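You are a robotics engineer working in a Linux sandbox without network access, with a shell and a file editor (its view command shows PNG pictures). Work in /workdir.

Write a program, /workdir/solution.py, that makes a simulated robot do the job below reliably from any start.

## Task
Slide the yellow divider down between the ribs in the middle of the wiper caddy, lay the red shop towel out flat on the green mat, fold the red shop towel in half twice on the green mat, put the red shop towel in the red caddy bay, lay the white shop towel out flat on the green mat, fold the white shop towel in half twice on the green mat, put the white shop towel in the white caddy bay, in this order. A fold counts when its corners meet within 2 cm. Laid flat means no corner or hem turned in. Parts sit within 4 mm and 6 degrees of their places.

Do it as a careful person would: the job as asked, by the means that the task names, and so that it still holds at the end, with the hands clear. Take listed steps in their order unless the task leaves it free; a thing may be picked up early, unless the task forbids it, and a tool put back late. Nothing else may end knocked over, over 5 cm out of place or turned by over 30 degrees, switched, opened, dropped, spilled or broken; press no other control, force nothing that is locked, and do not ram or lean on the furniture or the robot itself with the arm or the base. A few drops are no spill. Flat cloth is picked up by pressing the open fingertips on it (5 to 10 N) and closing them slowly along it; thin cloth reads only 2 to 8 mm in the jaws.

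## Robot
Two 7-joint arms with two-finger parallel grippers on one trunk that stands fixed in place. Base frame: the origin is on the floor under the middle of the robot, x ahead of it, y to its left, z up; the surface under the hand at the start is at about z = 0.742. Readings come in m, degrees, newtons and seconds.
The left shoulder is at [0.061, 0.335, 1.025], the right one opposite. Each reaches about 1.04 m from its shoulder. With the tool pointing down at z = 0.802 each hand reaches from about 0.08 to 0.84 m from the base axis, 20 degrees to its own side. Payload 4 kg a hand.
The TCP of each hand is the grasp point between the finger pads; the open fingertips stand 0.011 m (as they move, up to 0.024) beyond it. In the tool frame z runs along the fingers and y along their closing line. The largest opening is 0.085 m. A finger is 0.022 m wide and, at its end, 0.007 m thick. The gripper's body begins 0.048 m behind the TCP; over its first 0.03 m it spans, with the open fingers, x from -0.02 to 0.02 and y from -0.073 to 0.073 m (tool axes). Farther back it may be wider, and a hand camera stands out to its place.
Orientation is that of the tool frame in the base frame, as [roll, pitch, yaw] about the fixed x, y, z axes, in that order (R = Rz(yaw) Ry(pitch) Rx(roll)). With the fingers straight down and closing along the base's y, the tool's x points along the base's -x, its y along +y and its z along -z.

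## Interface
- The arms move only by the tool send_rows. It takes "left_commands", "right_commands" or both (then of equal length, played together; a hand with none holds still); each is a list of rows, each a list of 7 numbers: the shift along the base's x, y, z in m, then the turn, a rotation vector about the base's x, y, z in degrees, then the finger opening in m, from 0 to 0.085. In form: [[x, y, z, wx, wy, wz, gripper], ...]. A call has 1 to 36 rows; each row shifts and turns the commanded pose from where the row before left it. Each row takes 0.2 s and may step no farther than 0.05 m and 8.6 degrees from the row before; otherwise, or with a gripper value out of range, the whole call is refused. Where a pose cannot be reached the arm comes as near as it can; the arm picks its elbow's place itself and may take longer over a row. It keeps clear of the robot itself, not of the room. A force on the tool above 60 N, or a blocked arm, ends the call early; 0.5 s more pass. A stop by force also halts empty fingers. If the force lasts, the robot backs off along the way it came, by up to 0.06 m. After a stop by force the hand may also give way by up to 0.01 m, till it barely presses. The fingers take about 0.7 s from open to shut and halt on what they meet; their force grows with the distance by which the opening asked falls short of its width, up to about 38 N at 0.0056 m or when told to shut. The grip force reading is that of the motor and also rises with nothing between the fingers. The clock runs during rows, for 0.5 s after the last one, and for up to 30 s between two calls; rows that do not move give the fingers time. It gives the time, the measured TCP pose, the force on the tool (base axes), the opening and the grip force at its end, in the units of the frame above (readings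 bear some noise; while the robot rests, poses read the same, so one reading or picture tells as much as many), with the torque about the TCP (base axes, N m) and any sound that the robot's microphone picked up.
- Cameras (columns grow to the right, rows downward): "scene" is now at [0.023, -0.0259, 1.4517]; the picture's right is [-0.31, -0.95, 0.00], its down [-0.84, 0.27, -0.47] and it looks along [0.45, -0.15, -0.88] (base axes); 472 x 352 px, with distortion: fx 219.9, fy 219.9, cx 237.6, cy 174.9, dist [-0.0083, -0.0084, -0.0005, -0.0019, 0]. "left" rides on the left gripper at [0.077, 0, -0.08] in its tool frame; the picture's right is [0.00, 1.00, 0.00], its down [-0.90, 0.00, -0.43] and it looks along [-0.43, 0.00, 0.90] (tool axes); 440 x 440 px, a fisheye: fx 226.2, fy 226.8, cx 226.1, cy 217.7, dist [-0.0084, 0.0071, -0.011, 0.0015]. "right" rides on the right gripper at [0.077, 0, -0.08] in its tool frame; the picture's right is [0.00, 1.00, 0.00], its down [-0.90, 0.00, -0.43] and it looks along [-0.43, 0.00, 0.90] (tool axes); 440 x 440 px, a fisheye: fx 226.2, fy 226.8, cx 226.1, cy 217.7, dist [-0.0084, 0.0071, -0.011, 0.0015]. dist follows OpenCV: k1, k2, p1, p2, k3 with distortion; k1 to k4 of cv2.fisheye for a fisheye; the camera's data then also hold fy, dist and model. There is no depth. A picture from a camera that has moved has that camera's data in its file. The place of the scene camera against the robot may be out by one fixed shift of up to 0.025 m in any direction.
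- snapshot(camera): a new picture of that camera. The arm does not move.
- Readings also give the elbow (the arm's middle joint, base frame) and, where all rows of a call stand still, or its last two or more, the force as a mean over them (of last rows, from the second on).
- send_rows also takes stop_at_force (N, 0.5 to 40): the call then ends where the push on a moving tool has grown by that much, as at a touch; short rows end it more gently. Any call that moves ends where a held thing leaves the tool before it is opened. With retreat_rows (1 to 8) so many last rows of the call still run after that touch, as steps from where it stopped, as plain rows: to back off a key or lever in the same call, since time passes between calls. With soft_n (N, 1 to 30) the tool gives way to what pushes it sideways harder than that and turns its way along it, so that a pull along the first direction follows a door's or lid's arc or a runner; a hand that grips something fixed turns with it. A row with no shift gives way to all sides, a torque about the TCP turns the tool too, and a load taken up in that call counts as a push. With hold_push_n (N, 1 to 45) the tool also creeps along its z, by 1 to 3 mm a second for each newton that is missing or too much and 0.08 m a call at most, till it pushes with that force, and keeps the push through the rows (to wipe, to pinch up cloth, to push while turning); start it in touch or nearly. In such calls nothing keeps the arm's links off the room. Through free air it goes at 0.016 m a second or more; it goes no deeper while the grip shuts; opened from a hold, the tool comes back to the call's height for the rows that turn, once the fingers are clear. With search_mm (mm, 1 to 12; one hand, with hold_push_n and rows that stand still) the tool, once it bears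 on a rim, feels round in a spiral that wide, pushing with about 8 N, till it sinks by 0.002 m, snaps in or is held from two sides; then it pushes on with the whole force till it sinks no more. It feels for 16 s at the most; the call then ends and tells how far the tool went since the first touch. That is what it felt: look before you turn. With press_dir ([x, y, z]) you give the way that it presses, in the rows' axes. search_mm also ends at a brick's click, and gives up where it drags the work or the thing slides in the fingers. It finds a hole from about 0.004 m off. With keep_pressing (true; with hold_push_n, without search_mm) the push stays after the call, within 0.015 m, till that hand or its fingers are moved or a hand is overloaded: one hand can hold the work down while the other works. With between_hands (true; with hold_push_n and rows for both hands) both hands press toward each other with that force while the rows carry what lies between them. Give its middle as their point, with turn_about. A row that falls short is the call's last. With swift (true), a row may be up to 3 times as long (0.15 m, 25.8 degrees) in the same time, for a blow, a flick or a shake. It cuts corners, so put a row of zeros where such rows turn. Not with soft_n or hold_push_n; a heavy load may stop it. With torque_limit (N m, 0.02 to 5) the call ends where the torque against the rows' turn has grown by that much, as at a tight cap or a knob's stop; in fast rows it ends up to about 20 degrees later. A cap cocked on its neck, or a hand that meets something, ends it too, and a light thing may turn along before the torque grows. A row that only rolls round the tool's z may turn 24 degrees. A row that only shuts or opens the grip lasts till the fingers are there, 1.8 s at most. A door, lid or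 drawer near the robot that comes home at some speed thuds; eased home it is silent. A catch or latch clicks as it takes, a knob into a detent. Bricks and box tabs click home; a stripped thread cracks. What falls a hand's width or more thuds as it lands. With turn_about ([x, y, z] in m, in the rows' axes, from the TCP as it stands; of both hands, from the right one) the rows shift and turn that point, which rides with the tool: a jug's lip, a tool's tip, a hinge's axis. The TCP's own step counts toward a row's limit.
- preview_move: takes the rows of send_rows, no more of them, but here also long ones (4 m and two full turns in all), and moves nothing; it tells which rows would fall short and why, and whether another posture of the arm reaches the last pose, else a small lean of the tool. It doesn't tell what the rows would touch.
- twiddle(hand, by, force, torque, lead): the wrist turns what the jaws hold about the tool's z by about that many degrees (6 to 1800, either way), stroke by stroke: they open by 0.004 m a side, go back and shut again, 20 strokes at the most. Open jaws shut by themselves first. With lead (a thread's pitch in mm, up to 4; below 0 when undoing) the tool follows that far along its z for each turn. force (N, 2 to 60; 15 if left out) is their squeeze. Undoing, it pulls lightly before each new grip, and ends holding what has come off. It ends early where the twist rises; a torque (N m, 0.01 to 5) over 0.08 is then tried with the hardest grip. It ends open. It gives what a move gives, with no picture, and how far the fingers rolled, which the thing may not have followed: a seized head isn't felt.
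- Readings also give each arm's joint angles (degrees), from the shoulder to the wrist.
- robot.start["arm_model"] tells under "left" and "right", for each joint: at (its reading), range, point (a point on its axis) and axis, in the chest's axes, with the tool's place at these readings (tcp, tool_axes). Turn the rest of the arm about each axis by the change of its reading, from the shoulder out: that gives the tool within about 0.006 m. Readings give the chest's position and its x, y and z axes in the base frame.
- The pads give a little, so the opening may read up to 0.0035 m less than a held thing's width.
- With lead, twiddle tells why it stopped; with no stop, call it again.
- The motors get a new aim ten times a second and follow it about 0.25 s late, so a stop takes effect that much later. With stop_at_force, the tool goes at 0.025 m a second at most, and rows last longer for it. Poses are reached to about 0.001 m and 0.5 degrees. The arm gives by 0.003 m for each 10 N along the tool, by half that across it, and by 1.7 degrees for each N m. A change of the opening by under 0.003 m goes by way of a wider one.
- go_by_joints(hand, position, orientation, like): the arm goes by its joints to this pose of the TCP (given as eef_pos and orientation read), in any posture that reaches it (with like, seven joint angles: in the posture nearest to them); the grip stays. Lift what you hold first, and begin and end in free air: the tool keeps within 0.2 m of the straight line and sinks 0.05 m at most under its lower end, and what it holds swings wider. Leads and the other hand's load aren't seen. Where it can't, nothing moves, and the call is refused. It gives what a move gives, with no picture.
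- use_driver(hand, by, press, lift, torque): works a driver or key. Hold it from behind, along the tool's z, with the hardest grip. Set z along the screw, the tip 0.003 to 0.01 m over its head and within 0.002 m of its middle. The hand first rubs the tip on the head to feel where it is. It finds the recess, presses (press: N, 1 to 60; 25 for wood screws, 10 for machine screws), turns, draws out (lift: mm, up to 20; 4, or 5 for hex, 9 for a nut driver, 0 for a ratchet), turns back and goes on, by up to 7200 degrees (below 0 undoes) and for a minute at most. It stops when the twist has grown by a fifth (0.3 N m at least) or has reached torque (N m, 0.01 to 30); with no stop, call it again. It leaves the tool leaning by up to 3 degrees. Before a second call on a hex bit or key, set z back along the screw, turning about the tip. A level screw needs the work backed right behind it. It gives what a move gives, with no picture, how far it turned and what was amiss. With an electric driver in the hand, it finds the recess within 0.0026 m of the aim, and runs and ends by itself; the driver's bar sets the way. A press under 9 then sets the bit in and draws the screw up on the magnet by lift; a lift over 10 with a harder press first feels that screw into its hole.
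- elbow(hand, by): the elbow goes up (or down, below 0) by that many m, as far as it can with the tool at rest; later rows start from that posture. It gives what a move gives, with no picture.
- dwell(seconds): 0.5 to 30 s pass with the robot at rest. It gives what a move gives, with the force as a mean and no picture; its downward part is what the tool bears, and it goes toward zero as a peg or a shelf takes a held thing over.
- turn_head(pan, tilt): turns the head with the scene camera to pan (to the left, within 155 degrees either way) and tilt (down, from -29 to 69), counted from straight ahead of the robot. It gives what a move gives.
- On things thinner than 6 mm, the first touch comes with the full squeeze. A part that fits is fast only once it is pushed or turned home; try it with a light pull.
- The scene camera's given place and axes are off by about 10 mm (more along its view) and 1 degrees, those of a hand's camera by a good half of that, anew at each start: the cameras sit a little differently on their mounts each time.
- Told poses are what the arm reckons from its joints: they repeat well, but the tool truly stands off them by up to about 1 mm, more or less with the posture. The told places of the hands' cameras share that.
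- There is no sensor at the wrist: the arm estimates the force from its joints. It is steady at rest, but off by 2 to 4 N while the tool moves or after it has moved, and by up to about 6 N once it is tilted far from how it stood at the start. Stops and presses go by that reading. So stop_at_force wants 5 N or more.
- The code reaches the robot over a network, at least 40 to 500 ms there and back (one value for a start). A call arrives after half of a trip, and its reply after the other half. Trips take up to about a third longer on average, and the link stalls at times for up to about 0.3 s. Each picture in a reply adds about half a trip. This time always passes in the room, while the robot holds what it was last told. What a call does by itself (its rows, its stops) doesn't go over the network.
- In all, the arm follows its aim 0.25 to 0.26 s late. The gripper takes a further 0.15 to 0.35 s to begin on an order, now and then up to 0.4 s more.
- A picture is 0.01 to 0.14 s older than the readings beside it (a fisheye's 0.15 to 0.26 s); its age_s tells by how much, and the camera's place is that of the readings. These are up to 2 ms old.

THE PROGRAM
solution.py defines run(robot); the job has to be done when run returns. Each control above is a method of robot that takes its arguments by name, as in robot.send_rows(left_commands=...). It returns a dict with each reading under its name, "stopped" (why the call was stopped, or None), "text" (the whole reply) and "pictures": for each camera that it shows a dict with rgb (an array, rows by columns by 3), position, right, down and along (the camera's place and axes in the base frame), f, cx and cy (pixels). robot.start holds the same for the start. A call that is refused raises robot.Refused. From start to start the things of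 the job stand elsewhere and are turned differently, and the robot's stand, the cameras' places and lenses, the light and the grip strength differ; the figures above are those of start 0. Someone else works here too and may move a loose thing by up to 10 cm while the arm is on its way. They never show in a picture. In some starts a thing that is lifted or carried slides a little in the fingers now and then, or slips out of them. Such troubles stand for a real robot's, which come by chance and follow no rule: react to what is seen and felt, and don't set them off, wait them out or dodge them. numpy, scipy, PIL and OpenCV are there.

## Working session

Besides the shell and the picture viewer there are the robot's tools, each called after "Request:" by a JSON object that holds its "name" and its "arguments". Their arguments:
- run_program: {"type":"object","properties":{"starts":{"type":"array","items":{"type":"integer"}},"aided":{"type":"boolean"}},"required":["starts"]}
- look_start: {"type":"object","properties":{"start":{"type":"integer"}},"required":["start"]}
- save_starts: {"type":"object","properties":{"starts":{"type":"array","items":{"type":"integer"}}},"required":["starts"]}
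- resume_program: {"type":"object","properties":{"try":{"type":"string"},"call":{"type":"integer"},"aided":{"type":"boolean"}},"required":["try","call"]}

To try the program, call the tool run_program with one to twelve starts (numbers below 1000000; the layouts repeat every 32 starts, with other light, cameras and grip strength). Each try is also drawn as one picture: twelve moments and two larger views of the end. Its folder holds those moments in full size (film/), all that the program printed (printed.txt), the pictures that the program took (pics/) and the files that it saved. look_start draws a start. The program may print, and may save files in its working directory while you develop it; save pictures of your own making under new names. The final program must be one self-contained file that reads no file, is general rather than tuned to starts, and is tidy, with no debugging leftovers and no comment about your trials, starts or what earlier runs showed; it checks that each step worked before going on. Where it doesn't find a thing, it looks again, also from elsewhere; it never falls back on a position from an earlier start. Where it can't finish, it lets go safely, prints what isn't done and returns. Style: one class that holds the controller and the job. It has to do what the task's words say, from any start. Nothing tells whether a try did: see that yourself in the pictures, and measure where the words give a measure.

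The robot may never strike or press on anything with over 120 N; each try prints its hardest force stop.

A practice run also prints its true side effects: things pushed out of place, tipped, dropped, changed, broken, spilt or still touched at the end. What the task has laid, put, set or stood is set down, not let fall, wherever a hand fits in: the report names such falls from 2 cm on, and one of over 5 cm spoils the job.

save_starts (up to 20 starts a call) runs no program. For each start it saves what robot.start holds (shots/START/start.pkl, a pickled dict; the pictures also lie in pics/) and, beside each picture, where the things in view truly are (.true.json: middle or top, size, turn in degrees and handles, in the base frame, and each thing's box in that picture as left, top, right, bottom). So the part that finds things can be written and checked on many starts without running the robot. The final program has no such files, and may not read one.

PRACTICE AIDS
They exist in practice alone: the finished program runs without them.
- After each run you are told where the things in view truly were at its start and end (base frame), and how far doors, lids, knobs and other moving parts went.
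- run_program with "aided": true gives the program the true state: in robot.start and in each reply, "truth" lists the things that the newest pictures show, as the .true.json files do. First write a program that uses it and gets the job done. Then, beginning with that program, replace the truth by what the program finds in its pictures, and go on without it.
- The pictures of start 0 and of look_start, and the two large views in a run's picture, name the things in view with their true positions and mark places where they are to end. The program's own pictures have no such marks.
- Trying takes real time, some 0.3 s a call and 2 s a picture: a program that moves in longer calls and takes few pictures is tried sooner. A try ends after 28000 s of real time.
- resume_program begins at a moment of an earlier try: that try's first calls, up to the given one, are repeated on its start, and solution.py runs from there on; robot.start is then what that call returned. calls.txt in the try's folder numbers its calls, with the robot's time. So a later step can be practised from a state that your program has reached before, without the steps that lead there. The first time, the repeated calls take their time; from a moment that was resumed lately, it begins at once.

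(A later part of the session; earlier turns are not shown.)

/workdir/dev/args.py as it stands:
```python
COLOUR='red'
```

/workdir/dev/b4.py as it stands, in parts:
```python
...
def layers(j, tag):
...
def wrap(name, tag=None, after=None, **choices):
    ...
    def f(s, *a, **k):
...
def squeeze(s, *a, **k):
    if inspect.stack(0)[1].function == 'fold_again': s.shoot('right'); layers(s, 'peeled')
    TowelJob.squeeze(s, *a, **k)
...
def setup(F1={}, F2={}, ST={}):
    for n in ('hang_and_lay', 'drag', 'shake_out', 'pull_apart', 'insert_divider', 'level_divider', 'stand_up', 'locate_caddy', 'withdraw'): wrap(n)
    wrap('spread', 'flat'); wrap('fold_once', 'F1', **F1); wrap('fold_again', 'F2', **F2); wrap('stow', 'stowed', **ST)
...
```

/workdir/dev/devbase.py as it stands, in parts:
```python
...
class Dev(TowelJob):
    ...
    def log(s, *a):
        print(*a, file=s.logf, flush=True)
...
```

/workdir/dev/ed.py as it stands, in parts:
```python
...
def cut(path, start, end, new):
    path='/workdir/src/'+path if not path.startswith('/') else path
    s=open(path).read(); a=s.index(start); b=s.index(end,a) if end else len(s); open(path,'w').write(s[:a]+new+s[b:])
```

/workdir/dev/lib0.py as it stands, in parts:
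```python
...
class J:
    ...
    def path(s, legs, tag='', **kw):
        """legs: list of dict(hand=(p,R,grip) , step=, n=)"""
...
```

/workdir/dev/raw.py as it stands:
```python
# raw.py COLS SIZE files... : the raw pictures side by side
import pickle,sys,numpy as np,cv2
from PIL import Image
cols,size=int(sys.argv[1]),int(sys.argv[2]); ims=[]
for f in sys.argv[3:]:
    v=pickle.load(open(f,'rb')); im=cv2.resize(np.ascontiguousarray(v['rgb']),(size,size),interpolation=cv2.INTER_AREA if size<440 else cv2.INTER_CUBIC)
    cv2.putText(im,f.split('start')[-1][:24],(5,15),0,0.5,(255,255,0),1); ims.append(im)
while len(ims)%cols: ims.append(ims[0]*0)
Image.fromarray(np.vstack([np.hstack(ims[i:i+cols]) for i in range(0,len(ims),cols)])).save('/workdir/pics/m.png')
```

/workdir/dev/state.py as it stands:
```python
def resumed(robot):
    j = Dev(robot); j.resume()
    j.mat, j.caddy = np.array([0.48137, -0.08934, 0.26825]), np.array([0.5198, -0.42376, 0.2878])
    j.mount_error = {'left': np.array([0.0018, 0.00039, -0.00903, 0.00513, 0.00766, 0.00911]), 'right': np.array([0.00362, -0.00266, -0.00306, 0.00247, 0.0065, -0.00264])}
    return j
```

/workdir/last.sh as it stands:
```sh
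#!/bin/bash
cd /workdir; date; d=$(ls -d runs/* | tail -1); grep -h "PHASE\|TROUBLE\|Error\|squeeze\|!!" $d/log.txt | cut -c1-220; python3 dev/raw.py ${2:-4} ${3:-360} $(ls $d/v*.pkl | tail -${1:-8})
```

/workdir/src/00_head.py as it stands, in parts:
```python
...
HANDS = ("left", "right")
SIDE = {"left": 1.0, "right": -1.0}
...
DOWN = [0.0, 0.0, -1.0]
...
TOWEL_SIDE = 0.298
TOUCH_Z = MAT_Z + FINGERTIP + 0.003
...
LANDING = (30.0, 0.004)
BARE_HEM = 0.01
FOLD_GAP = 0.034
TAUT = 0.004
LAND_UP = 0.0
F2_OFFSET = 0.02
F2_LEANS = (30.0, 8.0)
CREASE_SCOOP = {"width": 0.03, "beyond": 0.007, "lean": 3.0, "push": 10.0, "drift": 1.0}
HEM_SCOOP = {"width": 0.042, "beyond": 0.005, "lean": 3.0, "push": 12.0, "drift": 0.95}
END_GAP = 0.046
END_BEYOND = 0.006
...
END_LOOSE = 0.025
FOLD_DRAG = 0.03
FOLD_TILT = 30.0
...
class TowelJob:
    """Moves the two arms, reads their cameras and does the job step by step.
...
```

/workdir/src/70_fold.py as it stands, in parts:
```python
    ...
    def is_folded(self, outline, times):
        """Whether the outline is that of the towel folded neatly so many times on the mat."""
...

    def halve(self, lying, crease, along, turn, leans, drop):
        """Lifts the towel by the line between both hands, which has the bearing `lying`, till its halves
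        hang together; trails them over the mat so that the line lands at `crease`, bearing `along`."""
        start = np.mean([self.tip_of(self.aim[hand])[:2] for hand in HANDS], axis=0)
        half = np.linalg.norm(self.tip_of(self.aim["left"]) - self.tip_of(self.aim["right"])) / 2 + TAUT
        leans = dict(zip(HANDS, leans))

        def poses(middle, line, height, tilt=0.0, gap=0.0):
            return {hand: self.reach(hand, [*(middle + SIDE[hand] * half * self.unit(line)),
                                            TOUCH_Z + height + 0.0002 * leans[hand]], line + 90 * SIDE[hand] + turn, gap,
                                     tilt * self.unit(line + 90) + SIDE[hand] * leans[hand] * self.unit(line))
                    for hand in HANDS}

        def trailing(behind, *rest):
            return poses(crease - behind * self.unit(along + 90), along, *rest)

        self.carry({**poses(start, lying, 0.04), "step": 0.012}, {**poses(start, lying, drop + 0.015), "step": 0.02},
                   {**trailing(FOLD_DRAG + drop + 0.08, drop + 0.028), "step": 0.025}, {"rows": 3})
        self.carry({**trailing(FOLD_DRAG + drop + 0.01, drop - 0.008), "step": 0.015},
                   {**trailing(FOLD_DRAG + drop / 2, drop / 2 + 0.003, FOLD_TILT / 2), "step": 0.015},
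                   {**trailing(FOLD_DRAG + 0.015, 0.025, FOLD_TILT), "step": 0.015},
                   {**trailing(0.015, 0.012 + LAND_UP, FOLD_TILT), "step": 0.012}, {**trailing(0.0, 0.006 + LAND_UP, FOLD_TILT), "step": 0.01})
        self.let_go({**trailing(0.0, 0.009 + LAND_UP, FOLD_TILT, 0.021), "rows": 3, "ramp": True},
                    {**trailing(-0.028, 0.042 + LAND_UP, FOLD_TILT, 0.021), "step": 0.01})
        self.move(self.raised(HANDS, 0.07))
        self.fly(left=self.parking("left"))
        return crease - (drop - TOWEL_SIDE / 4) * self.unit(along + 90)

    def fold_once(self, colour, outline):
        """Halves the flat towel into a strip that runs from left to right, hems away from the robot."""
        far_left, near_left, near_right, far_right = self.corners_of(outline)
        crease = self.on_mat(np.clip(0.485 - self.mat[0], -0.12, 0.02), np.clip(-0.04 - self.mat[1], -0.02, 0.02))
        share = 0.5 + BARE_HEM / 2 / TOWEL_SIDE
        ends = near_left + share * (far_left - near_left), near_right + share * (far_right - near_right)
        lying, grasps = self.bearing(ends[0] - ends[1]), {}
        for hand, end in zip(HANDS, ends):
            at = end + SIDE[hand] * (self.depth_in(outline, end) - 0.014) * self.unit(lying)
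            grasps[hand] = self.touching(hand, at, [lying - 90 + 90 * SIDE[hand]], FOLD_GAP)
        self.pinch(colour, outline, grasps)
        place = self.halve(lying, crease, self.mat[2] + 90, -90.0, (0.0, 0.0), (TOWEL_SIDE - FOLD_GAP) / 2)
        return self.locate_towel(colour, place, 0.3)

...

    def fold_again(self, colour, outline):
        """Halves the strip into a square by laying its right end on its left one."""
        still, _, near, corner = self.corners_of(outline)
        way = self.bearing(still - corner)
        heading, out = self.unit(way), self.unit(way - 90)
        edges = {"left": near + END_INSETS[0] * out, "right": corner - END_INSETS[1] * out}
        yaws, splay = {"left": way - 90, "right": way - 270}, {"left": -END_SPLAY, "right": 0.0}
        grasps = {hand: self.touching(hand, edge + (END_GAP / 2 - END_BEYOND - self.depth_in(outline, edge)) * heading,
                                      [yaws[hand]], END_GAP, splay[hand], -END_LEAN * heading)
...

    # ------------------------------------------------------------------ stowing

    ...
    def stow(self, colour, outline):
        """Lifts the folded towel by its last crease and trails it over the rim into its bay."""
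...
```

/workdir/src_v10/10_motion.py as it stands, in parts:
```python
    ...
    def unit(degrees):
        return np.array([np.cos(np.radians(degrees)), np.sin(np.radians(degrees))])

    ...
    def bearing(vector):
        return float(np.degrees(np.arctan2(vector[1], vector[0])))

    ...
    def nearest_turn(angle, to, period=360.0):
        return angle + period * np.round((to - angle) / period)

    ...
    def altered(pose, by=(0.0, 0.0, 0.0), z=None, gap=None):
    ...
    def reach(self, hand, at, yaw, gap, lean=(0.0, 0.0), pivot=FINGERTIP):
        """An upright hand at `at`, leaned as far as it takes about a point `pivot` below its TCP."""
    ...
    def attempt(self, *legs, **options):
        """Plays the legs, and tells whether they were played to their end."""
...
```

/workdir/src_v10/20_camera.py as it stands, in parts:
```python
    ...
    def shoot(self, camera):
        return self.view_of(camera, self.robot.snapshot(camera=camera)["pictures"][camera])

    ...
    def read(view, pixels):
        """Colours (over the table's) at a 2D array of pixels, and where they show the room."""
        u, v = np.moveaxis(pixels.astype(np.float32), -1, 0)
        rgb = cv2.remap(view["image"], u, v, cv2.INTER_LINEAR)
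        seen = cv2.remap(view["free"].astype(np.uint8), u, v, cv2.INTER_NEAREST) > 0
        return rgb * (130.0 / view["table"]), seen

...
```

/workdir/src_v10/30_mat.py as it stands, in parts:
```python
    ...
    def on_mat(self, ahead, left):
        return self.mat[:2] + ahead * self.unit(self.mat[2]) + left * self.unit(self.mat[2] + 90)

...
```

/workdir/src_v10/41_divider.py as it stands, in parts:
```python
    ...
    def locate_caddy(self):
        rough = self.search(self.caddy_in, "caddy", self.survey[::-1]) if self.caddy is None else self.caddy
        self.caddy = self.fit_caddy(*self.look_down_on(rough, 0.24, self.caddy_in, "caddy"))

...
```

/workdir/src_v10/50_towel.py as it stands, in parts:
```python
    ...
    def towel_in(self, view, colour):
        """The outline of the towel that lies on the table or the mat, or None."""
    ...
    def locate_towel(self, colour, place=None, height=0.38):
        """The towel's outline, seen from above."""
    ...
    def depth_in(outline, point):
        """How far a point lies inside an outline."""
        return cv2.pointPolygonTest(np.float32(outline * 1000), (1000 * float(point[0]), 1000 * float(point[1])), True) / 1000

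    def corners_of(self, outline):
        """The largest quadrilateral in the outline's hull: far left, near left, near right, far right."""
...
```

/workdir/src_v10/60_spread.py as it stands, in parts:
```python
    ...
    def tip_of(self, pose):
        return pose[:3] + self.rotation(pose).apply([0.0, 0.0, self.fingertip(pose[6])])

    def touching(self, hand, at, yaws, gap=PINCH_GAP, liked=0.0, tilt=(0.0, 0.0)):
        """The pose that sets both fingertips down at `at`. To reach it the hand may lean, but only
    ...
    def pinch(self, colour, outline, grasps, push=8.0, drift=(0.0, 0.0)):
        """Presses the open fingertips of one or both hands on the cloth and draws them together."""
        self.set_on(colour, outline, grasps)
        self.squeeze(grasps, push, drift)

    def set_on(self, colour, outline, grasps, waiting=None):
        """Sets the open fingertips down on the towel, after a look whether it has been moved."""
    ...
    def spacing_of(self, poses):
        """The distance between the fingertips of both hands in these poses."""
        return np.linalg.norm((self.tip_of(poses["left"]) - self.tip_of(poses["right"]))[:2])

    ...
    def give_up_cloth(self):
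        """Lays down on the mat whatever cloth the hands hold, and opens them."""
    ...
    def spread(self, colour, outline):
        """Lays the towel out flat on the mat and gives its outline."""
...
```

```bash
cd /workdir && sed -n 1,70p dev/e22.py; for r in $(grep -l "STACK_GAP" runs/*/log.txt); do echo "== $r"; grep -h "VAR\|PHASE F\|PHASE pinched\|PHASE hang" $r | cut -c1-200; done | head -120
```

```text
def lay2(j, middle, along, turn, spacing, gap, drag=0.03, tilt=30.0, end_h=0.006):
    heading, drop = j.unit(along + 90), (TOWEL_SIDE - gap) / 2
    fold = middle + (TOWEL_SIDE / 4 - gap / 2) * heading
    def poses(ahead, height, tilt, opening=0.0):
        return {hand: j.reach(hand, [*(fold + ahead * heading + SIDE[hand] * spacing / 2 * j.unit(along)),
                                     TOUCH_Z + height], along - 90 + turn * SIDE[hand], opening, tilt * heading)
                for hand in HANDS}
    j.carry({**poses(-drop - drag, drop + 0.02, 0), "step": 0.025}, {"rows": 2})
    j.phase('hanging')
    arc = [{**poses((drop + drag) * (np.sin(a) - 1), end_h + (drop - end_h) * np.cos(a), tilt * a / (np.pi / 2)), 'step': 0.015} for a in np.radians([0, 15, 30, 45, 60, 75, 90])]
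    j.carry(*arc[:4])
    j.phase('half')
    j.carry(*arc[4:])
    j.phase('laid')
    j.let_go({**poses(0.0, end_h + 0.003, tilt, 0.021), "rows": 3, "ramp": True}, {**poses(0.028, 0.042, tilt, 0.021), "step": 0.01})

def f2(j, colour, o, gap=0.06, push=12.0, insets=(0.013, 0.018), stretch=0.004, bearing=90.0, place=None, shift=(0.0, 0.0), stages=(), splay=0.0, gap_r=None, plain=False, **lay):
    c = j.corners_of(o); sides = j.sides_of(c)
    middles = ((c + np.roll(c, -1, axis=0)) / 2)[int(sides[1::2].sum() > sides[::2].sum())::2]
    ends = sorted(middles, key=lambda point: -point[1])
    ends = [e + s * j.unit(147) for e, s in zip(ends, shift)]
    along = j.bearing(ends[0] - ends[1])
    def state(tag):
        j.shoot('left')
        l, r = (j.tip_of(j.measured(h)) for h in HANDS)
        b = j.bearing(l - r)
        a = np.array(j.T(colour + ' shop towel')['own_corners']) - l
        u, v = 1000 * a[:, :2] @ j.unit(b + 90), 1000 * a[:, :2] @ j.unit(b)
        d = max(np.linalg.norm(p - q) for p, q in itertools.combinations(a, 2))
        j.log('  STATE', tag, 'head', u.round(), 'out', v.round(), 'z', (1000 * a[:, 2]).round(), 'max %.0f' % (1000 * d), 'b %.1f' % b, 'sp %.0f' % (1000 * np.linalg.norm(l - r)), 'gaps %.1f %.1f' % (1000 * j.gap('left'), 1000 * j.gap('right')))
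    grasps = {}
    for hand, end, inset in zip(HANDS, ends, insets):
        at = end + (j.depth_in(o, end) - inset) * SIDE[hand] * j.unit(along)
        grasps[hand] = j.touching(hand, at, [along - 90 + 270 * SIDE[hand]], gap if hand == 'left' or gap_r is None else gap_r, liked=-splay)
    spacing = np.linalg.norm(j.tip_of(grasps['left'])[:2] - j.tip_of(grasps['right'])[:2])
    if stages:
        j.fly(**{h: j.altered(p, by=[0, 0, 0.02]) for h, p in grasps.items()})
        j.move({**grasps, 'step': 0.007})
        j.attempt({**grasps, 'rows': 4}, hold_push_n=push); state('down')
        for g in stages:
            j.attempt({**j.raised(HANDS, 0.0, g), 'rows': max(2, int((j.aim['left'][6] - g) / 0.005)), 'ramp': True}, {'rows': 1}, hold_push_n=push); state(f'gap {g}')
        j.squeeze({h: j.aim[h] for h in HANDS}, push, (0.0, 0.0))
    elif plain:
        j.fly(**{h: j.altered(p, by=[0, 0, 0.02]) for h, p in grasps.items()})
        j.move({**grasps, 'step': 0.007})
        j.attempt({**grasps, 'rows': 4}, hold_push_n=push); state('down')
        j.attempt({**j.raised(HANDS, 0.0, 0.0), 'rows': int(gap / 0.007), 'ramp': True}, {'rows': 2}, hold_push_n=push)
        j.log('STATE closed', j.gap('left'), j.now['left_grasp_force'], j.gap('right'), j.now['right_grasp_force'])
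        for h in HANDS: j.aim[h][6] = 0.0
    else:
        j.pinch(colour, o, grasps, push)
    state('pinched')
    j.carry({**j.raised(HANDS, 0.03), "step": 0.01})
    if stages: state('30')
    j.carry({**j.raised(HANDS, 0.06), "step": 0.015})
    j.phase = state
    lay2(j, j.on_mat(0.0, 0.02) if place is None else place, bearing, 270, spacing + stretch, gap, **lay)

def run(robot):
    j, k = resumed(robot)
    j.colour = colour = 'red'
    j.log('STATE', ARGS)
    try:
        o = j.towel_in(j.shoot('right'), colour)
        if 'margin' in ARGS:
            m = ARGS.pop('margin')
            far_left, near_left, near_right, far_right = j.corners_of(o)
            ends = [e + m / 2 * j.unit(0.0) for e in ((far_left + near_left) / 2, (far_right + near_right) / 2)]
            spacing = j.lift_by_line(colour, o, ends, (0.014, 0.014), 90, PINCH_GAP, FOLD_PUSH)
== runs/023_start1/log.txt
   VAR {'TAIL': 0.024, 'RETREAT': 0.022, 'STROKE_TILT': 5.0}
   VAR {'TAIL': 0.015, 'RETREAT': 0.022, 'STROKE_TILT': 1.5}
   VAR {'FOLD_PUSH': 9}
   VAR {'STACK_PUSH': 20, 'STACK_GAP': 0.05, 'STACK_SHIFT': 0.0}
   VAR {'TAIL': 0.015, 'RETREAT': 0.01, 'STROKE_TILT': 1.5}
   VAR {'TAIL': 0.015, 'RETREAT': 0.01, 'STROKE_TILT': 5.0}
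   VAR {'TAIL': 0.015, 'RETREAT': 0.01, 'STROKE_TILT': 5.0}
   VAR {'FOLD_PUSH': 16}
   VAR {'STACK_PUSH': 30, 'STACK_GAP': 0.07, 'STACK_SHIFT': 0.0}
   VAR {'TAIL': 0.024, 'RETREAT': 0.022, 'STROKE_TILT': 5.0}
== runs/023_start14/log.txt
   VAR {'TAIL': 0.015, 'RETREAT': 0.022, 'STROKE_TILT': 1.5}
   VAR {'TAIL': 0.024, 'RETREAT': 0.01, 'STROKE_TILT': 1.5}
   VAR {'TAIL': 0.024, 'RETREAT': 0.01, 'STROKE_TILT': 5.0}
   VAR {'FOLD_PUSH': 9}
   VAR {'STACK_PUSH': 20, 'STACK_GAP': 0.07, 'STACK_SHIFT': 0.015}
   VAR {'TAIL': 0.024, 'RETREAT': 0.022, 'STROKE_TILT': 5.0}
   VAR {'TAIL': 0.024, 'RETREAT': 0.01, 'STROKE_TILT': 1.5}
   VAR {'TAIL': 0.015, 'RETREAT': 0.01, 'STROKE_TILT': 5.0}
   VAR {'TAIL': 0.024, 'RETREAT': 0.022, 'STROKE_TILT': 1.5}
   VAR {'TAIL': 0.024, 'RETREAT': 0.01, 'STROKE_TILT': 1.5}
== runs/023_start15/log.txt
   VAR {'TAIL': 0.015, 'RETREAT': 0.01, 'STROKE_TILT': 5.0}
   VAR {'TAIL': 0.015, 'RETREAT': 0.01, 'STROKE_TILT': 1.5}
   VAR {'TAIL': 0.015, 'RETREAT': 0.022, 'STROKE_TILT': 5.0}
   VAR {'TAIL': 0.024, 'RETREAT': 0.01, 'STROKE_TILT': 1.5}
   VAR {'TAIL': 0.024, 'RETREAT': 0.01, 'STROKE_TILT': 5.0}
   VAR {'TAIL': 0.015, 'RETREAT': 0.01, 'STROKE_TILT': 5.0}
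   VAR {'FOLD_PUSH': 16}
   VAR {'STACK_PUSH': 20, 'STACK_GAP': 0.05, 'STACK_SHIFT': 0.015}
   VAR {'TAIL': 0.024, 'RETREAT': 0.022, 'STROKE_TILT': 1.5}
   VAR {'TAIL': 0.024, 'RETREAT': 0.022, 'STROKE_TILT': 1.5}
   VAR {'TAIL': 0.015, 'RETREAT': 0.01, 'STROKE_TILT': 1.5}
== runs/023_start18/log.txt
   VAR {'TAIL': 0.015, 'RETREAT': 0.01, 'STROKE_TILT': 1.5}
   VAR {'TAIL': 0.024, 'RETREAT': 0.01, 'STROKE_TILT': 1.5}
   VAR {'TAIL': 0.015, 'RETREAT': 0.01, 'STROKE_TILT': 1.5}
   VAR {'FOLD_PUSH': 16}
   VAR {'STACK_PUSH': 20, 'STACK_GAP': 0.05, 'STACK_SHIFT': 0.015}
   VAR {'TAIL': 0.015, 'RETREAT': 0.01, 'STROKE_TILT': 5.0}
   VAR {'TAIL': 0.015, 'RETREAT': 0.022, 'STROKE_TILT': 1.5}
   VAR {'TAIL': 0.024, 'RETREAT': 0.022, 'STROKE_TILT': 1.5}
   VAR {'TAIL': 0.024, 'RETREAT': 0.022, 'STROKE_TILT': 1.5}
   VAR {'TAIL': 0.015, 'RETREAT': 0.01, 'STROKE_TILT': 5.0}
   VAR {'TAIL': 0.024, 'RETREAT': 0.022, 'STROKE_TILT': 1.5}
== runs/023_start21/log.txt
   VAR {'TAIL': 0.015, 'RETREAT': 0.01, 'STROKE_TILT': 5.0}
   VAR {'TAIL': 0.024, 'RETREAT': 0.01, 'STROKE_TILT': 1.5}
   VAR {'FOLD_PUSH': 16}
   VAR {'STACK_PUSH': 20, 'STACK_GAP': 0.05, 'STACK_SHIFT': 0.0}
   VAR {'TAIL': 0.015, 'RETREAT': 0.01, 'STROKE_TILT': 1.5}
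   VAR {'TAIL': 0.024, 'RETREAT': 0.01, 'STROKE_TILT': 1.5}
   VAR {'TAIL': 0.024, 'RETREAT': 0.01, 'STROKE_TILT': 1.5}
   VAR {'TAIL': 0.015, 'RETREAT': 0.022, 'STROKE_TILT': 5.0}
   VAR {'TAIL': 0.015, 'RETREAT': 0.022, 'STROKE_TILT': 1.5}
== runs/023_start6/log.txt
   VAR {'TAIL': 0.024, 'RETREAT': 0.022, 'STROKE_TILT': 5.0}
   VAR {'TAIL': 0.015, 'RETREAT': 0.01, 'STROKE_TILT': 5.0}
   VAR {'TAIL': 0.024, 'RETREAT': 0.01, 'STROKE_TILT': 1.5}
   VAR {'TAIL': 0.024, 'RETREAT': 0.01, 'STROKE_TILT': 1.5}
   VAR {'TAIL': 0.015, 'RETREAT': 0.022, 'STROKE_TILT': 1.5}
   VAR {'TAIL': 0.015, 'RETREAT': 0.01, 'STROKE_TILT': 1.5}
   VAR {'TAIL': 0.024, 'RETREAT': 0.022, 'STROKE_TILT': 1.5}
   VAR {'TAIL': 0.015, 'RETREAT': 0.022, 'STROKE_TILT': 5.0}
   VAR {'FOLD_PUSH': 16}
   VAR {'STACK_PUSH': 20, 'STACK_GAP': 0.07, 'STACK_SHIFT': 0.015}
== runs/023_start9/log.txt
   VAR {'TAIL': 0.015, 'RETREAT': 0.022, 'STROKE_TILT': 1.5}
   VAR {'TAIL': 0.015, 'RETREAT': 0.01, 'STROKE_TILT': 1.5}
   VAR {'FOLD_PUSH': 16}
   VAR {'STACK_PUSH': 30, 'STACK_GAP': 0.05, 'STACK_SHIFT': 0.015}
   VAR {'TAIL': 0.024, 'RETREAT': 0.022, 'STROKE_TILT': 1.5}
   VAR {'TAIL': 0.024, 'RETREAT': 0.01, 'STROKE_TILT': 5.0}
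   VAR {'FOLD_PUSH': 9}
   VAR {'STACK_PUSH': 30, 'STACK_GAP': 0.05, 'STACK_SHIFT': 0.015}
== runs/025_start1/log.txt
   VAR {'TAIL': 0.018, 'LANDING': (0.0, 0.01)}
   VAR {'TAIL': 0.01, 'LANDING': (0.0, 0.01)}
   VAR {'TAIL': 0.01, 'LANDING': (30.0, 0.004)}
   VAR {'FOLD_PUSH': 12}
   VAR {'STACK_PUSH': 28, 'STACK_GAP': 0.062, 'OUTER': False}
   VAR {'TAIL': 0.018, 'LANDING': (0.0, 0.01)}
   VAR {'TAIL': 0.01, 'LANDING': (30.0, 0.004)}
   VAR {'TAIL': 0.018, 'LANDING': (30.0, 0.004)}
   VAR {'FOLD_PUSH': 12}
== runs/025_start14/log.txt
   VAR {'TAIL': 0.01, 'LANDING': (0.0, 0.01)}
   VAR {'TAIL': 0.01, 'LANDING': (0.0, 0.01)}
   VAR {'FOLD_PUSH': 12}
   VAR {'STACK_PUSH': 28, 'STACK_GAP': 0.062, 'OUTER': True}
   VAR {'TAIL': 0.018, 'LANDING': (30.0, 0.004)}
   VAR {'TAIL': 0.01, 'LANDING': (30.0, 0.0)}
   VAR {'TAIL': 0.01, 'LANDING': (30.0, 0.004)}
   VAR {'TAIL': 0.01, 'LANDING': (30.0, 0.004)}
   VAR {'TAIL': 0.01, 'LANDING': (30.0, 0.0)}
   VAR {'TAIL': 0.018, 'LANDING': (0.0, 0.01)}
== runs/025_start15/log.txt
   VAR {'TAIL': 0.018, 'LANDING': (30.0, 0.004)}
   VAR {'TAIL': 0.01, 'LANDING': (30.0, 0.0)}
   VAR {'TAIL': 0.01, 'LANDING': (30.0, 0.0)}
   VAR {'TAIL': 0.01, 'LANDING': (30.0, 0.0)}
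   VAR {'TAIL': 0.01, 'LANDING': (0.0, 0.01)}
   VAR {'TAIL': 0.018, 'LANDING': (30.0, 0.004)}
   VAR {'TAIL': 0.01, 'LANDING': (30.0, 0.004)}
   VAR {'TAIL': 0.018, 'LANDING': (30.0, 0.0)}
   VAR {'TAIL': 0.018, 'LANDING': (30.0, 0.0)}
   VAR {'FOLD_PUSH': 12}
   VAR {'STACK_PUSH': 28, 'STACK_GAP': 0.062, 'OUTER': True}
== runs/025_start18/log.txt
   VAR {'TAIL': 0.018, 'LANDING': (30.0, 0.0)}
   VAR {'TAIL': 0.018, 'LANDING': (30.0, 0.004)}
   VAR {'FOLD_PUSH': 12}
   VAR {'STACK_PUSH': 28, 'STACK_GAP': 0.062, 'OUTER': True}
   VAR {'TAIL': 0.018, 'LANDING': (30.0, 0.004)}
   VAR {'TAIL': 0.018, 'LANDING': (30.0, 0.004)}
   VAR {'TAIL': 0.018, 'LANDING': (30.0, 0.0)}
   VAR {'TAIL': 0.01, 'LANDING': (30.0, 0.0)}
   VAR {'TAIL': 0.01, 'LANDING': (30.0, 0.0)}
== runs/025_start2/log.txt
```

```bash
cd /workdir && grep -n "_FOLD" src_v8/00_head.py; cp -r src src_v11; cat > dev/e70.py <<'EOF'

P = dict(gap=0.04, cgap=0.04, push=12.0, insets=(0.02, 0.012), leans=(18.0, 6.0), lift=0.04, pull=0.0, offset=0.0, first=8.0)
def fold_hanging(s, colour, outline):
    far_left, near_left, near_right, far_right = s.corners_of(outline)
    crease = s.on_mat(np.clip(0.537 - s.mat[0], -0.08, 0.08), np.clip(-0.11 - s.mat[1], -0.13, 0.045))
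    lying = s.nearest_turn(s.bearing(far_left + near_left - far_right - near_right) + 90, 180.0)
    hem = (far_left + far_right) / 2 + P['offset'] * s.unit(lying - 90)
    grasps = {}
    for hand, end, inset, lean, gap in zip(HANDS, (hem + 0.14 * s.unit(lying), hem), P['insets'], P['leans'], (P['cgap'], P['gap'])):
        at = end + SIDE[hand] * (s.depth_in(outline, end) - inset) * s.unit(lying)
        grasps[hand] = s.touching(hand, at, [lying + 90 * SIDE[hand] - 270], gap, liked=-lean)
    s.set_on(colour, outline, grasps)
    s.attempt({'right': grasps['right'], 'rows': 4}, hold_push_n=P['first'], press_dir=DOWN, keep_pressing=True)
    s.squeeze({'left': grasps['left']}, 10.0)
    note(s, 'crease')
    span = np.linalg.norm(s.tip_of(s.aim['left']) - s.tip_of(s.aim['right']))
    inward = span - np.sqrt(span ** 2 - P['lift'] ** 2) - P['pull']
    s.carry({'left': s.altered(s.aim['left'], by=[*(-inward * s.unit(lying)), P['lift']]), 'step': 0.01}, {'rows': 1})
    note(s, 'raised')
    s.squeeze({'right': grasps['right']}, P['push'])
    note(s, 'pinched')
    place = s.halve(lying, crease, s.mat[2] + 180, -270.0, P['leans'], (TOWEL_SIDE - P['gap']) / 2)
    return s.locate_towel(colour, place, 0.22)
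def note(s, tag):
    s.shoot('right'); layers(s, tag)
def carry(s, *legs):
    who, up = [f.function for f in inspect.stack(0)[1:3]]
    TowelJob.carry(s, *legs)
    if who == 'halve' and up == 'fold_hanging': note(s, 'hanging' if len(legs) == 4 else 'laid')
Dev.carry = carry
Dev.squeeze = TowelJob.squeeze
Dev.fold_hanging = fold_hanging
BARE_HEM = 0.0
setup(); wrap('fold_hanging', 'F2h')
def run(robot):
    j = resumed(robot); j.colour = colour = COLOUR
    try:
        j.log('PHASE', P)
        o = j.towel_in(j.shoot('right'), colour); layers(j, 'flat')
        o = j.fold_hanging(colour, j.fold_once(colour, o))
    except Exception:
        j.log(traceback.format_exc())
EOF
./mk.sh dev/state.py dev/b4.py dev/e70.py dev/args.py; cat dev/mock.py | head -60; python3 dev/mock.py runs/070_start1/v0078* | tail -30
```

```text
38:FIRST_FOLD = {"push": 8.0, "inset": 0.014, "flip": 0.0, "leans": (0.0, 0.0), "layered": False}
39:SECOND_FOLD = {"push": 12.0, "inset": 0.008, "flip": 180.0, "leans": (21.0, 15.0), "layered": True}
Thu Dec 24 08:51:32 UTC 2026
"""Smoke test: python3 dev/mock.py view.pkl  (plays solution.py against a robot that follows its rows and always shows that picture)"""
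import sys, pickle, os, copy, numpy as np
from scipy.spatial.transform import Rotation as R
v = pickle.load(open(sys.argv[1], 'rb'))
class Mock:
    class Refused(Exception): pass
    def __init__(s):
        s.now = copy.deepcopy(v['now']); s.now.update(text='', stopped=None, truth=list(v['truth'].values())); s.start = s.reply()
    def reply(s, **k): return dict(copy.deepcopy(s.now), **k)
    def send_rows(s, **k):
        for h in ('left', 'right'):
            rows = k.get(h + '_commands', [])
            assert len(rows) <= 36
            for r in rows:
                assert np.linalg.norm(r[:3]) <= 0.05 and np.linalg.norm(r[3:6]) <= 8.6 and 0 <= r[6] <= 0.085, r
                s.now[h + '_eef_pos'] = list(np.add(s.now[h + '_eef_pos'], r[:3]))
                s.now[h + '_orientation'] = list((R.from_rotvec(r[3:6], degrees=True) * R.from_euler('xyz', s.now[h + '_orientation'], degrees=True)).as_euler('xyz', degrees=True))
                s.now[h + '_finger_gap'] = max(r[6], 0.003); s.now[h + '_grasp_force'] = 30.0 if r[6] < 0.004 else 0.0
        s.now['t'] += 0.5 + 0.2 * max(len(k.get(h + '_commands', [])) for h in ('left', 'right'))
        return s.reply()
    def snapshot(s, camera): return s.reply(pictures={camera: {k: v[k] for k in ('rgb', 'position', 'right', 'down', 'along', 'f', 'fy', 'cx', 'cy', 'dist', 'model')}})
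    def dwell(s, **k): return s.reply()
    def go_by_joints(s, hand, position, orientation, like):
        s.now[hand + '_eef_pos'], s.now[hand + '_orientation'] = position, orientation
        return s.reply()
ns = {}; src = open('/workdir/solution.py').read(); os.makedirs('/tmp/mock', exist_ok=True); os.chdir('/tmp/mock')
exec(compile(src, 'solution.py', 'exec'), ns)
m = Mock(); ns['run'](m); print('mock time', round(m.now['t'] - v['now']['t']))
if os.path.exists('log.txt'): os.system("grep -A12 Traceback log.txt | cut -c1-160; grep -c PHASE log.txt; rm -f *")
9
mock time 66
```

Request:
{"name": "resume_program", "arguments": {"try": "070_start1", "call": 78, "aided": true}}

```text
start 1: the program ran to its end; ended at 267 s after 37 calls; force stops 0; side effects: none; picture: runs/082_start1/film.png
truly, at the start (base frame, m): yellow divider middle [0.764, -0.128, 0.774], turned -91.0 degrees; red shop towel middle [0.404, 0.232, 0.754], its own corners [[0.333, 0.3, 0.747], [0.352, 0.215, 0.766], [0.497, 0.167, 0.741], [0.465, 0.313, 0.741]], 27% lying open; green mat top [0.483, -0.09, 0.742], turned -90.0 degrees; red caddy bay top [0.62, -0.425, 0.744], turned -90.0 degrees; white shop towel middle [0.653, 0.291, 0.751], its own corners [[0.562, 0.201, 0.741], [0.713, 0.191, 0.741], [0.751, 0.347, 0.741], [0.627, 0.369, 0.76]], 33% lying open; white caddy bay top [0.42, -0.425, 0.744], turned -90.0 degrees; wiper caddy middle [0.52, -0.425, 0.762], turned -90.0 degrees; divider rest middle [0.764, -0.128, 0.751], turned -91.0 degrees
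truly, at the end (base frame, m): yellow divider middle [0.52, -0.424, 0.774], turned -90.0 degrees; red shop towel middle [0.526, -0.053, 0.745], its own corners [[0.597, 0.025, 0.745], [0.59, 0.017, 0.744], [0.594, 0.016, 0.744], [0.599, 0.019, 0.749]], 28% lying open; green mat top [0.483, -0.09, 0.742], turned -90.0 degrees; red caddy bay top [0.62, -0.425, 0.744], turned -90.0 degrees; white shop towel middle [0.653, 0.291, 0.751], its own corners [[0.562, 0.201, 0.741], [0.713, 0.191, 0.741], [0.751, 0.347, 0.741], [0.627, 0.37, 0.76]], 33% lying open; white caddy bay top [0.42, -0.425, 0.744], turned -90.0 degrees; divider rest middle [0.764, -0.128, 0.751], turned -91.0 degrees; wiper caddy middle [0.52, -0.425, 0.762], turned -90.0 degrees
```

```bash
cd /workdir && ./last.sh 8 4 400
```

```text
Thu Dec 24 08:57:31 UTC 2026
PHASE {'gap': 0.04, 'cgap': 0.04, 'push': 12.0, 'insets': (0.02, 0.012), 'leans': (18.0, 6.0), 'lift': 0.04, 'pull': 0.0, 'offset': 0.0, 'first': 8.0}
   PHASE flat red t 0 sides [302. 294. 292. 300.] diag [426. 414.] z [1. 1. 1. 4.] top 0.75 open 0.99
[5] t=188.3 squeeze<pinch | l10 [0.4905, 0.0589, 0.7671] F=[-1.0, 1.2, 7.3] gap=1.7 g=43.6 j7=35 | r10 [0.5052, -0.2068, 0.7673] F=[-0.5, -0.7, 9.0] gap=2.0 g=43.8 j7=50
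   PHASE F1 max 13 x [  4   2  -0  -5] y [-144 -154 144 154] z [  1   1   5   1] at [613 -58] top 0.757 0.53 gap 85.1 85.1
[19] t=230.2 squeeze<fold_hanging | l12 [0.4921, -0.0595, 0.7694] F=[-0.1, 4.1, 10.5] gap=7.9 g=17.0 j7=96
[21] t=233.5 take_hold<squeeze | l2 [0.4904, -0.0612, 0.7711] F=[0.8, 2.0, 2.5] gap=2.3 g=44.0 j7=96
   PHASE crease max 299 x [  6   2  -1  -7] y [-142 -148 140 150] z [  1   1   5   1] at [596 -58] top 0.761 0.48 gap 2.3 40.3
   PHASE raised max 293 x [  8   2  -2  -8] y [-140 -146 140 146] z [  1   1   4   1] at [590 -58] top 0.8 0.46 gap 2.3 40.3
[25] t=240.7 squeeze<fold_hanging | r12 [0.6112, -0.0623, 0.768] F=[-1.1, -0.1, 12.4] gap=2.0 g=43.7 j7=-18
   PHASE pinched max 268 x [ -2   7   1  -6] y [-132 -131 127 136] z [  1   1   5   1] at [600 -61] top 0.8 0.43 gap 2.3 2.0
   PHASE hanging max 33 x [ -4   2   2   0] y [-12 -16  18  10] z [ 27  28  31  21] at [586 126] top 0.919 0.09 gap 2.3 2.0
   PHASE laid max 11 x [ -4  -0   4   2] y [ -2  -4  -0   6] z [  2   1   6   3] at [594  20] top 0.769 0.25 gap 2.3 2.0
   PHASE F2h max 11 x [ -5  -1   4   2] y [ -2  -3  -0   6] z [  2   2   7   3] at [595  19] top 0.765 0.28 gap 85.1 84.8
```

View /workdir/pics/m.png

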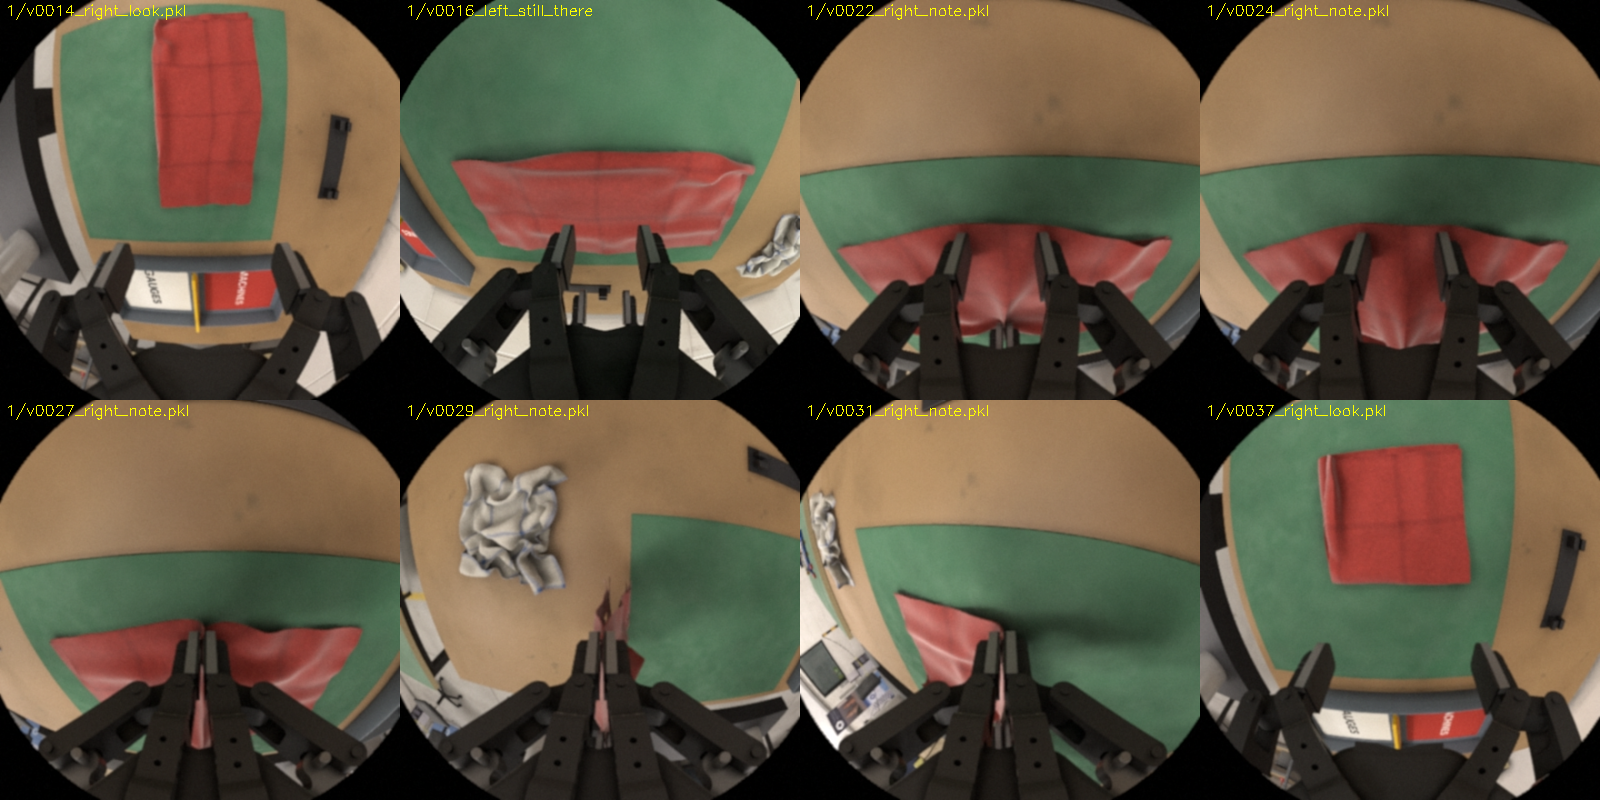

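```bash
cd /workdir && cat dev/ed.py && python3 - <<'EOF'
import sys; sys.path.insert(0, 'dev')
from ed import *
cut('00_head.py', 'BARE_HEM = 0.01', 'FOLD_DRAG = 0.03', '''TAUT = 0.004
# How each fold's line is held: the jaws' opening, and for the left and the right hand the distance
# from the towel's edge and the lean away from the other hand; the hands' turn against the line.
FIRST_FOLD = {"gap": 0.034, "insets": (0.014, 0.014), "leans": (0.0, 0.0), "turn": -90.0}
SECOND_FOLD = {"gap": 0.04, "insets": (0.02, 0.012), "leans": (18.0, 6.0), "turn": -270.0}
RIDGE = 0.04
''')
cut('70_fold.py', '    def halve(', '        def trailing(', '''    def line_grasps(self, outline, ends, lying, hold):
        """The pinches at both ends of a fold's line, which has the bearing `lying`."""
        grasps = {}
        for hand, end, inset, lean in zip(HANDS, ends, hold["insets"], hold["leans"]):
            at = end + SIDE[hand] * (self.depth_in(outline, end) - inset) * self.unit(lying)
            grasps[hand] = self.touching(hand, at, [lying + 90 * SIDE[hand] + hold["turn"]], hold["gap"], -lean)
        return grasps

    def halve(self, lying, crease, along, hold):
        """Lifts the towel by the line between both hands, which has the bearing `lying`, till its halves
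        hang together; trails them over the mat so that the line lands at `crease`, bearing `along`."""
        start = np.mean([self.tip_of(self.aim[hand])[:2] for hand in HANDS], axis=0)
        half = np.linalg.norm(self.tip_of(self.aim["left"]) - self.tip_of(self.aim["right"])) / 2 + TAUT
        leans, drop = dict(zip(HANDS, hold["leans"])), (TOWEL_SIDE - hold["gap"]) / 2

        def poses(middle, line, height, tilt=0.0, gap=0.0):
            return {hand: self.reach(hand, [*(middle + SIDE[hand] * half * self.unit(line)),
                                            TOUCH_Z + height + 0.0002 * leans[hand]],
                                     line + 90 * SIDE[hand] + hold["turn"], gap,
                                     tilt * self.unit(line + 90) + SIDE[hand] * leans[hand] * self.unit(line))
                    for hand in HANDS}

''')
cut('70_fold.py', '        share = 0.5 + BARE', '    # ------------------------------------------------------------------ stowing', '''        ends = (near_left + far_left) / 2, (near_right + far_right) / 2
        lying = self.bearing(ends[0] - ends[1])
        self.pinch(colour, outline, self.line_grasps(outline, ends, lying, FIRST_FOLD))
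        return self.locate_towel(colour, self.halve(lying, crease, self.mat[2] + 90, FIRST_FOLD), 0.3)

    def fold_again(self, colour, outline):
        """Halves the strip into a square whose new crease faces the caddy. A flat lower layer would
        slip under the pinch at the hems, so the other hand first raises a ridge that runs up to it."""
        far_left, near_left, near_right, far_right = self.corners_of(outline)
        crease = self.on_mat(np.clip(0.537 - self.mat[0], -0.08, 0.08), np.clip(-0.11 - self.mat[1], -0.13, 0.045))
        lying = self.nearest_turn(self.bearing(far_left + near_left - far_right - near_right) + 90, 180.0)
        hem = (far_left + far_right) / 2
        grasps = self.line_grasps(outline, (hem + 0.14 * self.unit(lying), hem), lying, SECOND_FOLD)
        self.set_on(colour, outline, grasps)
        self.attempt({"right": grasps["right"], "rows": 4}, hold_push_n=8, press_dir=DOWN, keep_pressing=True)
        self.squeeze({"left": grasps["left"]}, 10.0)
        span = self.spacing_of(self.aim)
        nearer = (np.sqrt(span ** 2 - RIDGE ** 2) - span) * self.unit(lying)
        self.carry({"left": self.altered(self.aim["left"], by=[*nearer, RIDGE]), "step": 0.01}, {"rows": 1})
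        self.squeeze({"right": grasps["right"]}, 12.0)
        return self.locate_towel(colour, self.halve(lying, crease, self.mat[2] + 180, SECOND_FOLD), 0.22)

''')
s = open('src/70_fold.py').read().replace(' + LAND_UP', ''); open('src/70_fold.py', 'w').write(s)
EOF
sed -n 28,45p src/00_head.py; sed -n 10,55p src/70_fold.py
cat > dev/b6.py <<'EOF'

LIMIT = 470
def note(s, tag, cam='right'):
    s.shoot(cam); layers(s, tag)
def carry(s, *legs):
    who, up = [f.function for f in inspect.stack(0)[1:3]]
    second = who == 'halve' and up == 'fold_again'
    if second and len(legs) == 4: note(s, 'pinched')
    if who == 'stow' and len(legs) == 3: note(s, 'taken')
    TowelJob.carry(s, *legs)
    if who == 'fold_again': note(s, 'ridge')
    if who == 'stow': note(s, {3: 'lifted', 2: 'hung'}.get(len(legs), 'in'))
    if second: note(s, 'hanging' if len(legs) == 4 else 'laid')
Dev.carry = carry
Dev.squeeze = TowelJob.squeeze
def put_away(s, colour):
    o = s.spread(colour, s.locate_towel(colour))
    for step in (s.fold_once, s.fold_again):
        for _ in range(2):
            try:
                o = step(colour, o); break
            except RuntimeError:
                s.give_up_cloth(); o = s.locate_towel(colour, o.mean(axis=0))
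    s.is_folded(o, 2)
    s.locate_caddy()
    s.stow(colour, o)
Dev.put_away = put_away
setup()
EOF
cat > dev/e71.py <<'EOF'

def run(robot):
    j = resumed(robot); j.colour = colour = COLOUR
    try:
        o = j.towel_in(j.shoot('right'), colour); layers(j, 'flat')
        j.stow(colour, j.fold_again(colour, j.fold_once(colour, o)))
    except Exception:
        j.log(traceback.format_exc())
EOF
./mk.sh dev/state.py dev/b4.py dev/b6.py dev/e71.py dev/args.py; python3 dev/mock.py runs/070_start1/v0078*; ./mk.sh dev/b4.py dev/b6.py
```

```text
def sub(path, old, new):
    path='/workdir/src/'+path if not path.startswith('/') else path
    s=open(path).read(); assert s.count(old)==1, (path, old, s.count(old)); open(path,'w').write(s.replace(old,new))
def cut(path, start, end, new):
    path='/workdir/src/'+path if not path.startswith('/') else path
    s=open(path).read(); a=s.index(start); b=s.index(end,a) if end else len(s); open(path,'w').write(s[:a]+new+s[b:])
TABLE_Z = MAT_Z - 0.002
TRAVEL_Z = MAT_Z + 0.13
MAT_SIZE = np.array([0.365, 0.4])
TOWEL_SIDE = 0.298
TOUCH_Z = MAT_Z + FINGERTIP + 0.003
PINCH_GAP = 0.045
TAIL = 0.014
LANDING = (30.0, 0.004)
TAUT = 0.004
# How each fold's line is held: the jaws' opening, and for the left and the right hand the distance
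# from the towel's edge and the lean away from the other hand; the hands' turn against the line.
FIRST_FOLD = {"gap": 0.034, "insets": (0.014, 0.014), "leans": (0.0, 0.0), "turn": -90.0}
SECOND_FOLD = {"gap": 0.04, "insets": (0.02, 0.012), "leans": (18.0, 6.0), "turn": -270.0}
RIDGE = 0.04
FOLD_DRAG = 0.03
FOLD_TILT = 30.0
STOW_GAP = 0.04
STOW_BEYOND = 0.007
        excess = size - TOWEL_SIDE * np.array([0.5, 1 / times])
        return excess.min() > -0.02 and excess.max() < 0.03 and 0.85 < share < 1.15 and self.overhang(outline) < 0.0

    def line_grasps(self, outline, ends, lying, hold):
        """The pinches at both ends of a fold's line, which has the bearing `lying`."""
        grasps = {}
        for hand, end, inset, lean in zip(HANDS, ends, hold["insets"], hold["leans"]):
            at = end + SIDE[hand] * (self.depth_in(outline, end) - inset) * self.unit(lying)
            grasps[hand] = self.touching(hand, at, [lying + 90 * SIDE[hand] + hold["turn"]], hold["gap"], -lean)
        return grasps

    def halve(self, lying, crease, along, hold):
        """Lifts the towel by the line between both hands, which has the bearing `lying`, till its halves
        hang together; trails them over the mat so that the line lands at `crease`, bearing `along`."""
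        start = np.mean([self.tip_of(self.aim[hand])[:2] for hand in HANDS], axis=0)
        half = np.linalg.norm(self.tip_of(self.aim["left"]) - self.tip_of(self.aim["right"])) / 2 + TAUT
        leans, drop = dict(zip(HANDS, hold["leans"])), (TOWEL_SIDE - hold["gap"]) / 2

        def poses(middle, line, height, tilt=0.0, gap=0.0):
            return {hand: self.reach(hand, [*(middle + SIDE[hand] * half * self.unit(line)),
                                            TOUCH_Z + height + 0.0002 * leans[hand]],
                                     line + 90 * SIDE[hand] + hold["turn"], gap,
                                     tilt * self.unit(line + 90) + SIDE[hand] * leans[hand] * self.unit(line))
                    for hand in HANDS}

        def trailing(behind, *rest):
            return poses(crease - behind * self.unit(along + 90), along, *rest)

        self.carry({**poses(start, lying, 0.04), "step": 0.012}, {**poses(start, lying, drop + 0.015), "step": 0.02},
                   {**trailing(FOLD_DRAG + drop + 0.08, drop + 0.028), "step": 0.025}, {"rows": 3})
        self.carry({**trailing(FOLD_DRAG + drop + 0.01, drop - 0.008), "step": 0.015},
                   {**trailing(FOLD_DRAG + drop / 2, drop / 2 + 0.003, FOLD_TILT / 2), "step": 0.015},
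                   {**trailing(FOLD_DRAG + 0.015, 0.025, FOLD_TILT), "step": 0.015},
                   {**trailing(0.015, 0.012, FOLD_TILT), "step": 0.012}, {**trailing(0.0, 0.006, FOLD_TILT), "step": 0.01})
        self.let_go({**trailing(0.0, 0.009, FOLD_TILT, 0.021), "rows": 3, "ramp": True},
                    {**trailing(-0.028, 0.042, FOLD_TILT, 0.021), "step": 0.01})
        self.move(self.raised(HANDS, 0.07))
        self.fly(left=self.parking("left"))
        return crease - (drop - TOWEL_SIDE / 4) * self.unit(along + 90)

    def fold_once(self, colour, outline):
        """Halves the flat towel into a strip that runs from left to right, hems away from the robot."""
        far_left, near_left, near_right, far_right = self.corners_of(outline)
        crease = self.on_mat(np.clip(0.485 - self.mat[0], -0.12, 0.02), np.clip(-0.04 - self.mat[1], -0.02, 0.02))
        ends = (near_left + far_left) / 2, (near_right + far_right) / 2
        lying = self.bearing(ends[0] - ends[1])
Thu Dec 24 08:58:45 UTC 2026
12
mock time 94
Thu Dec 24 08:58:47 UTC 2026
```

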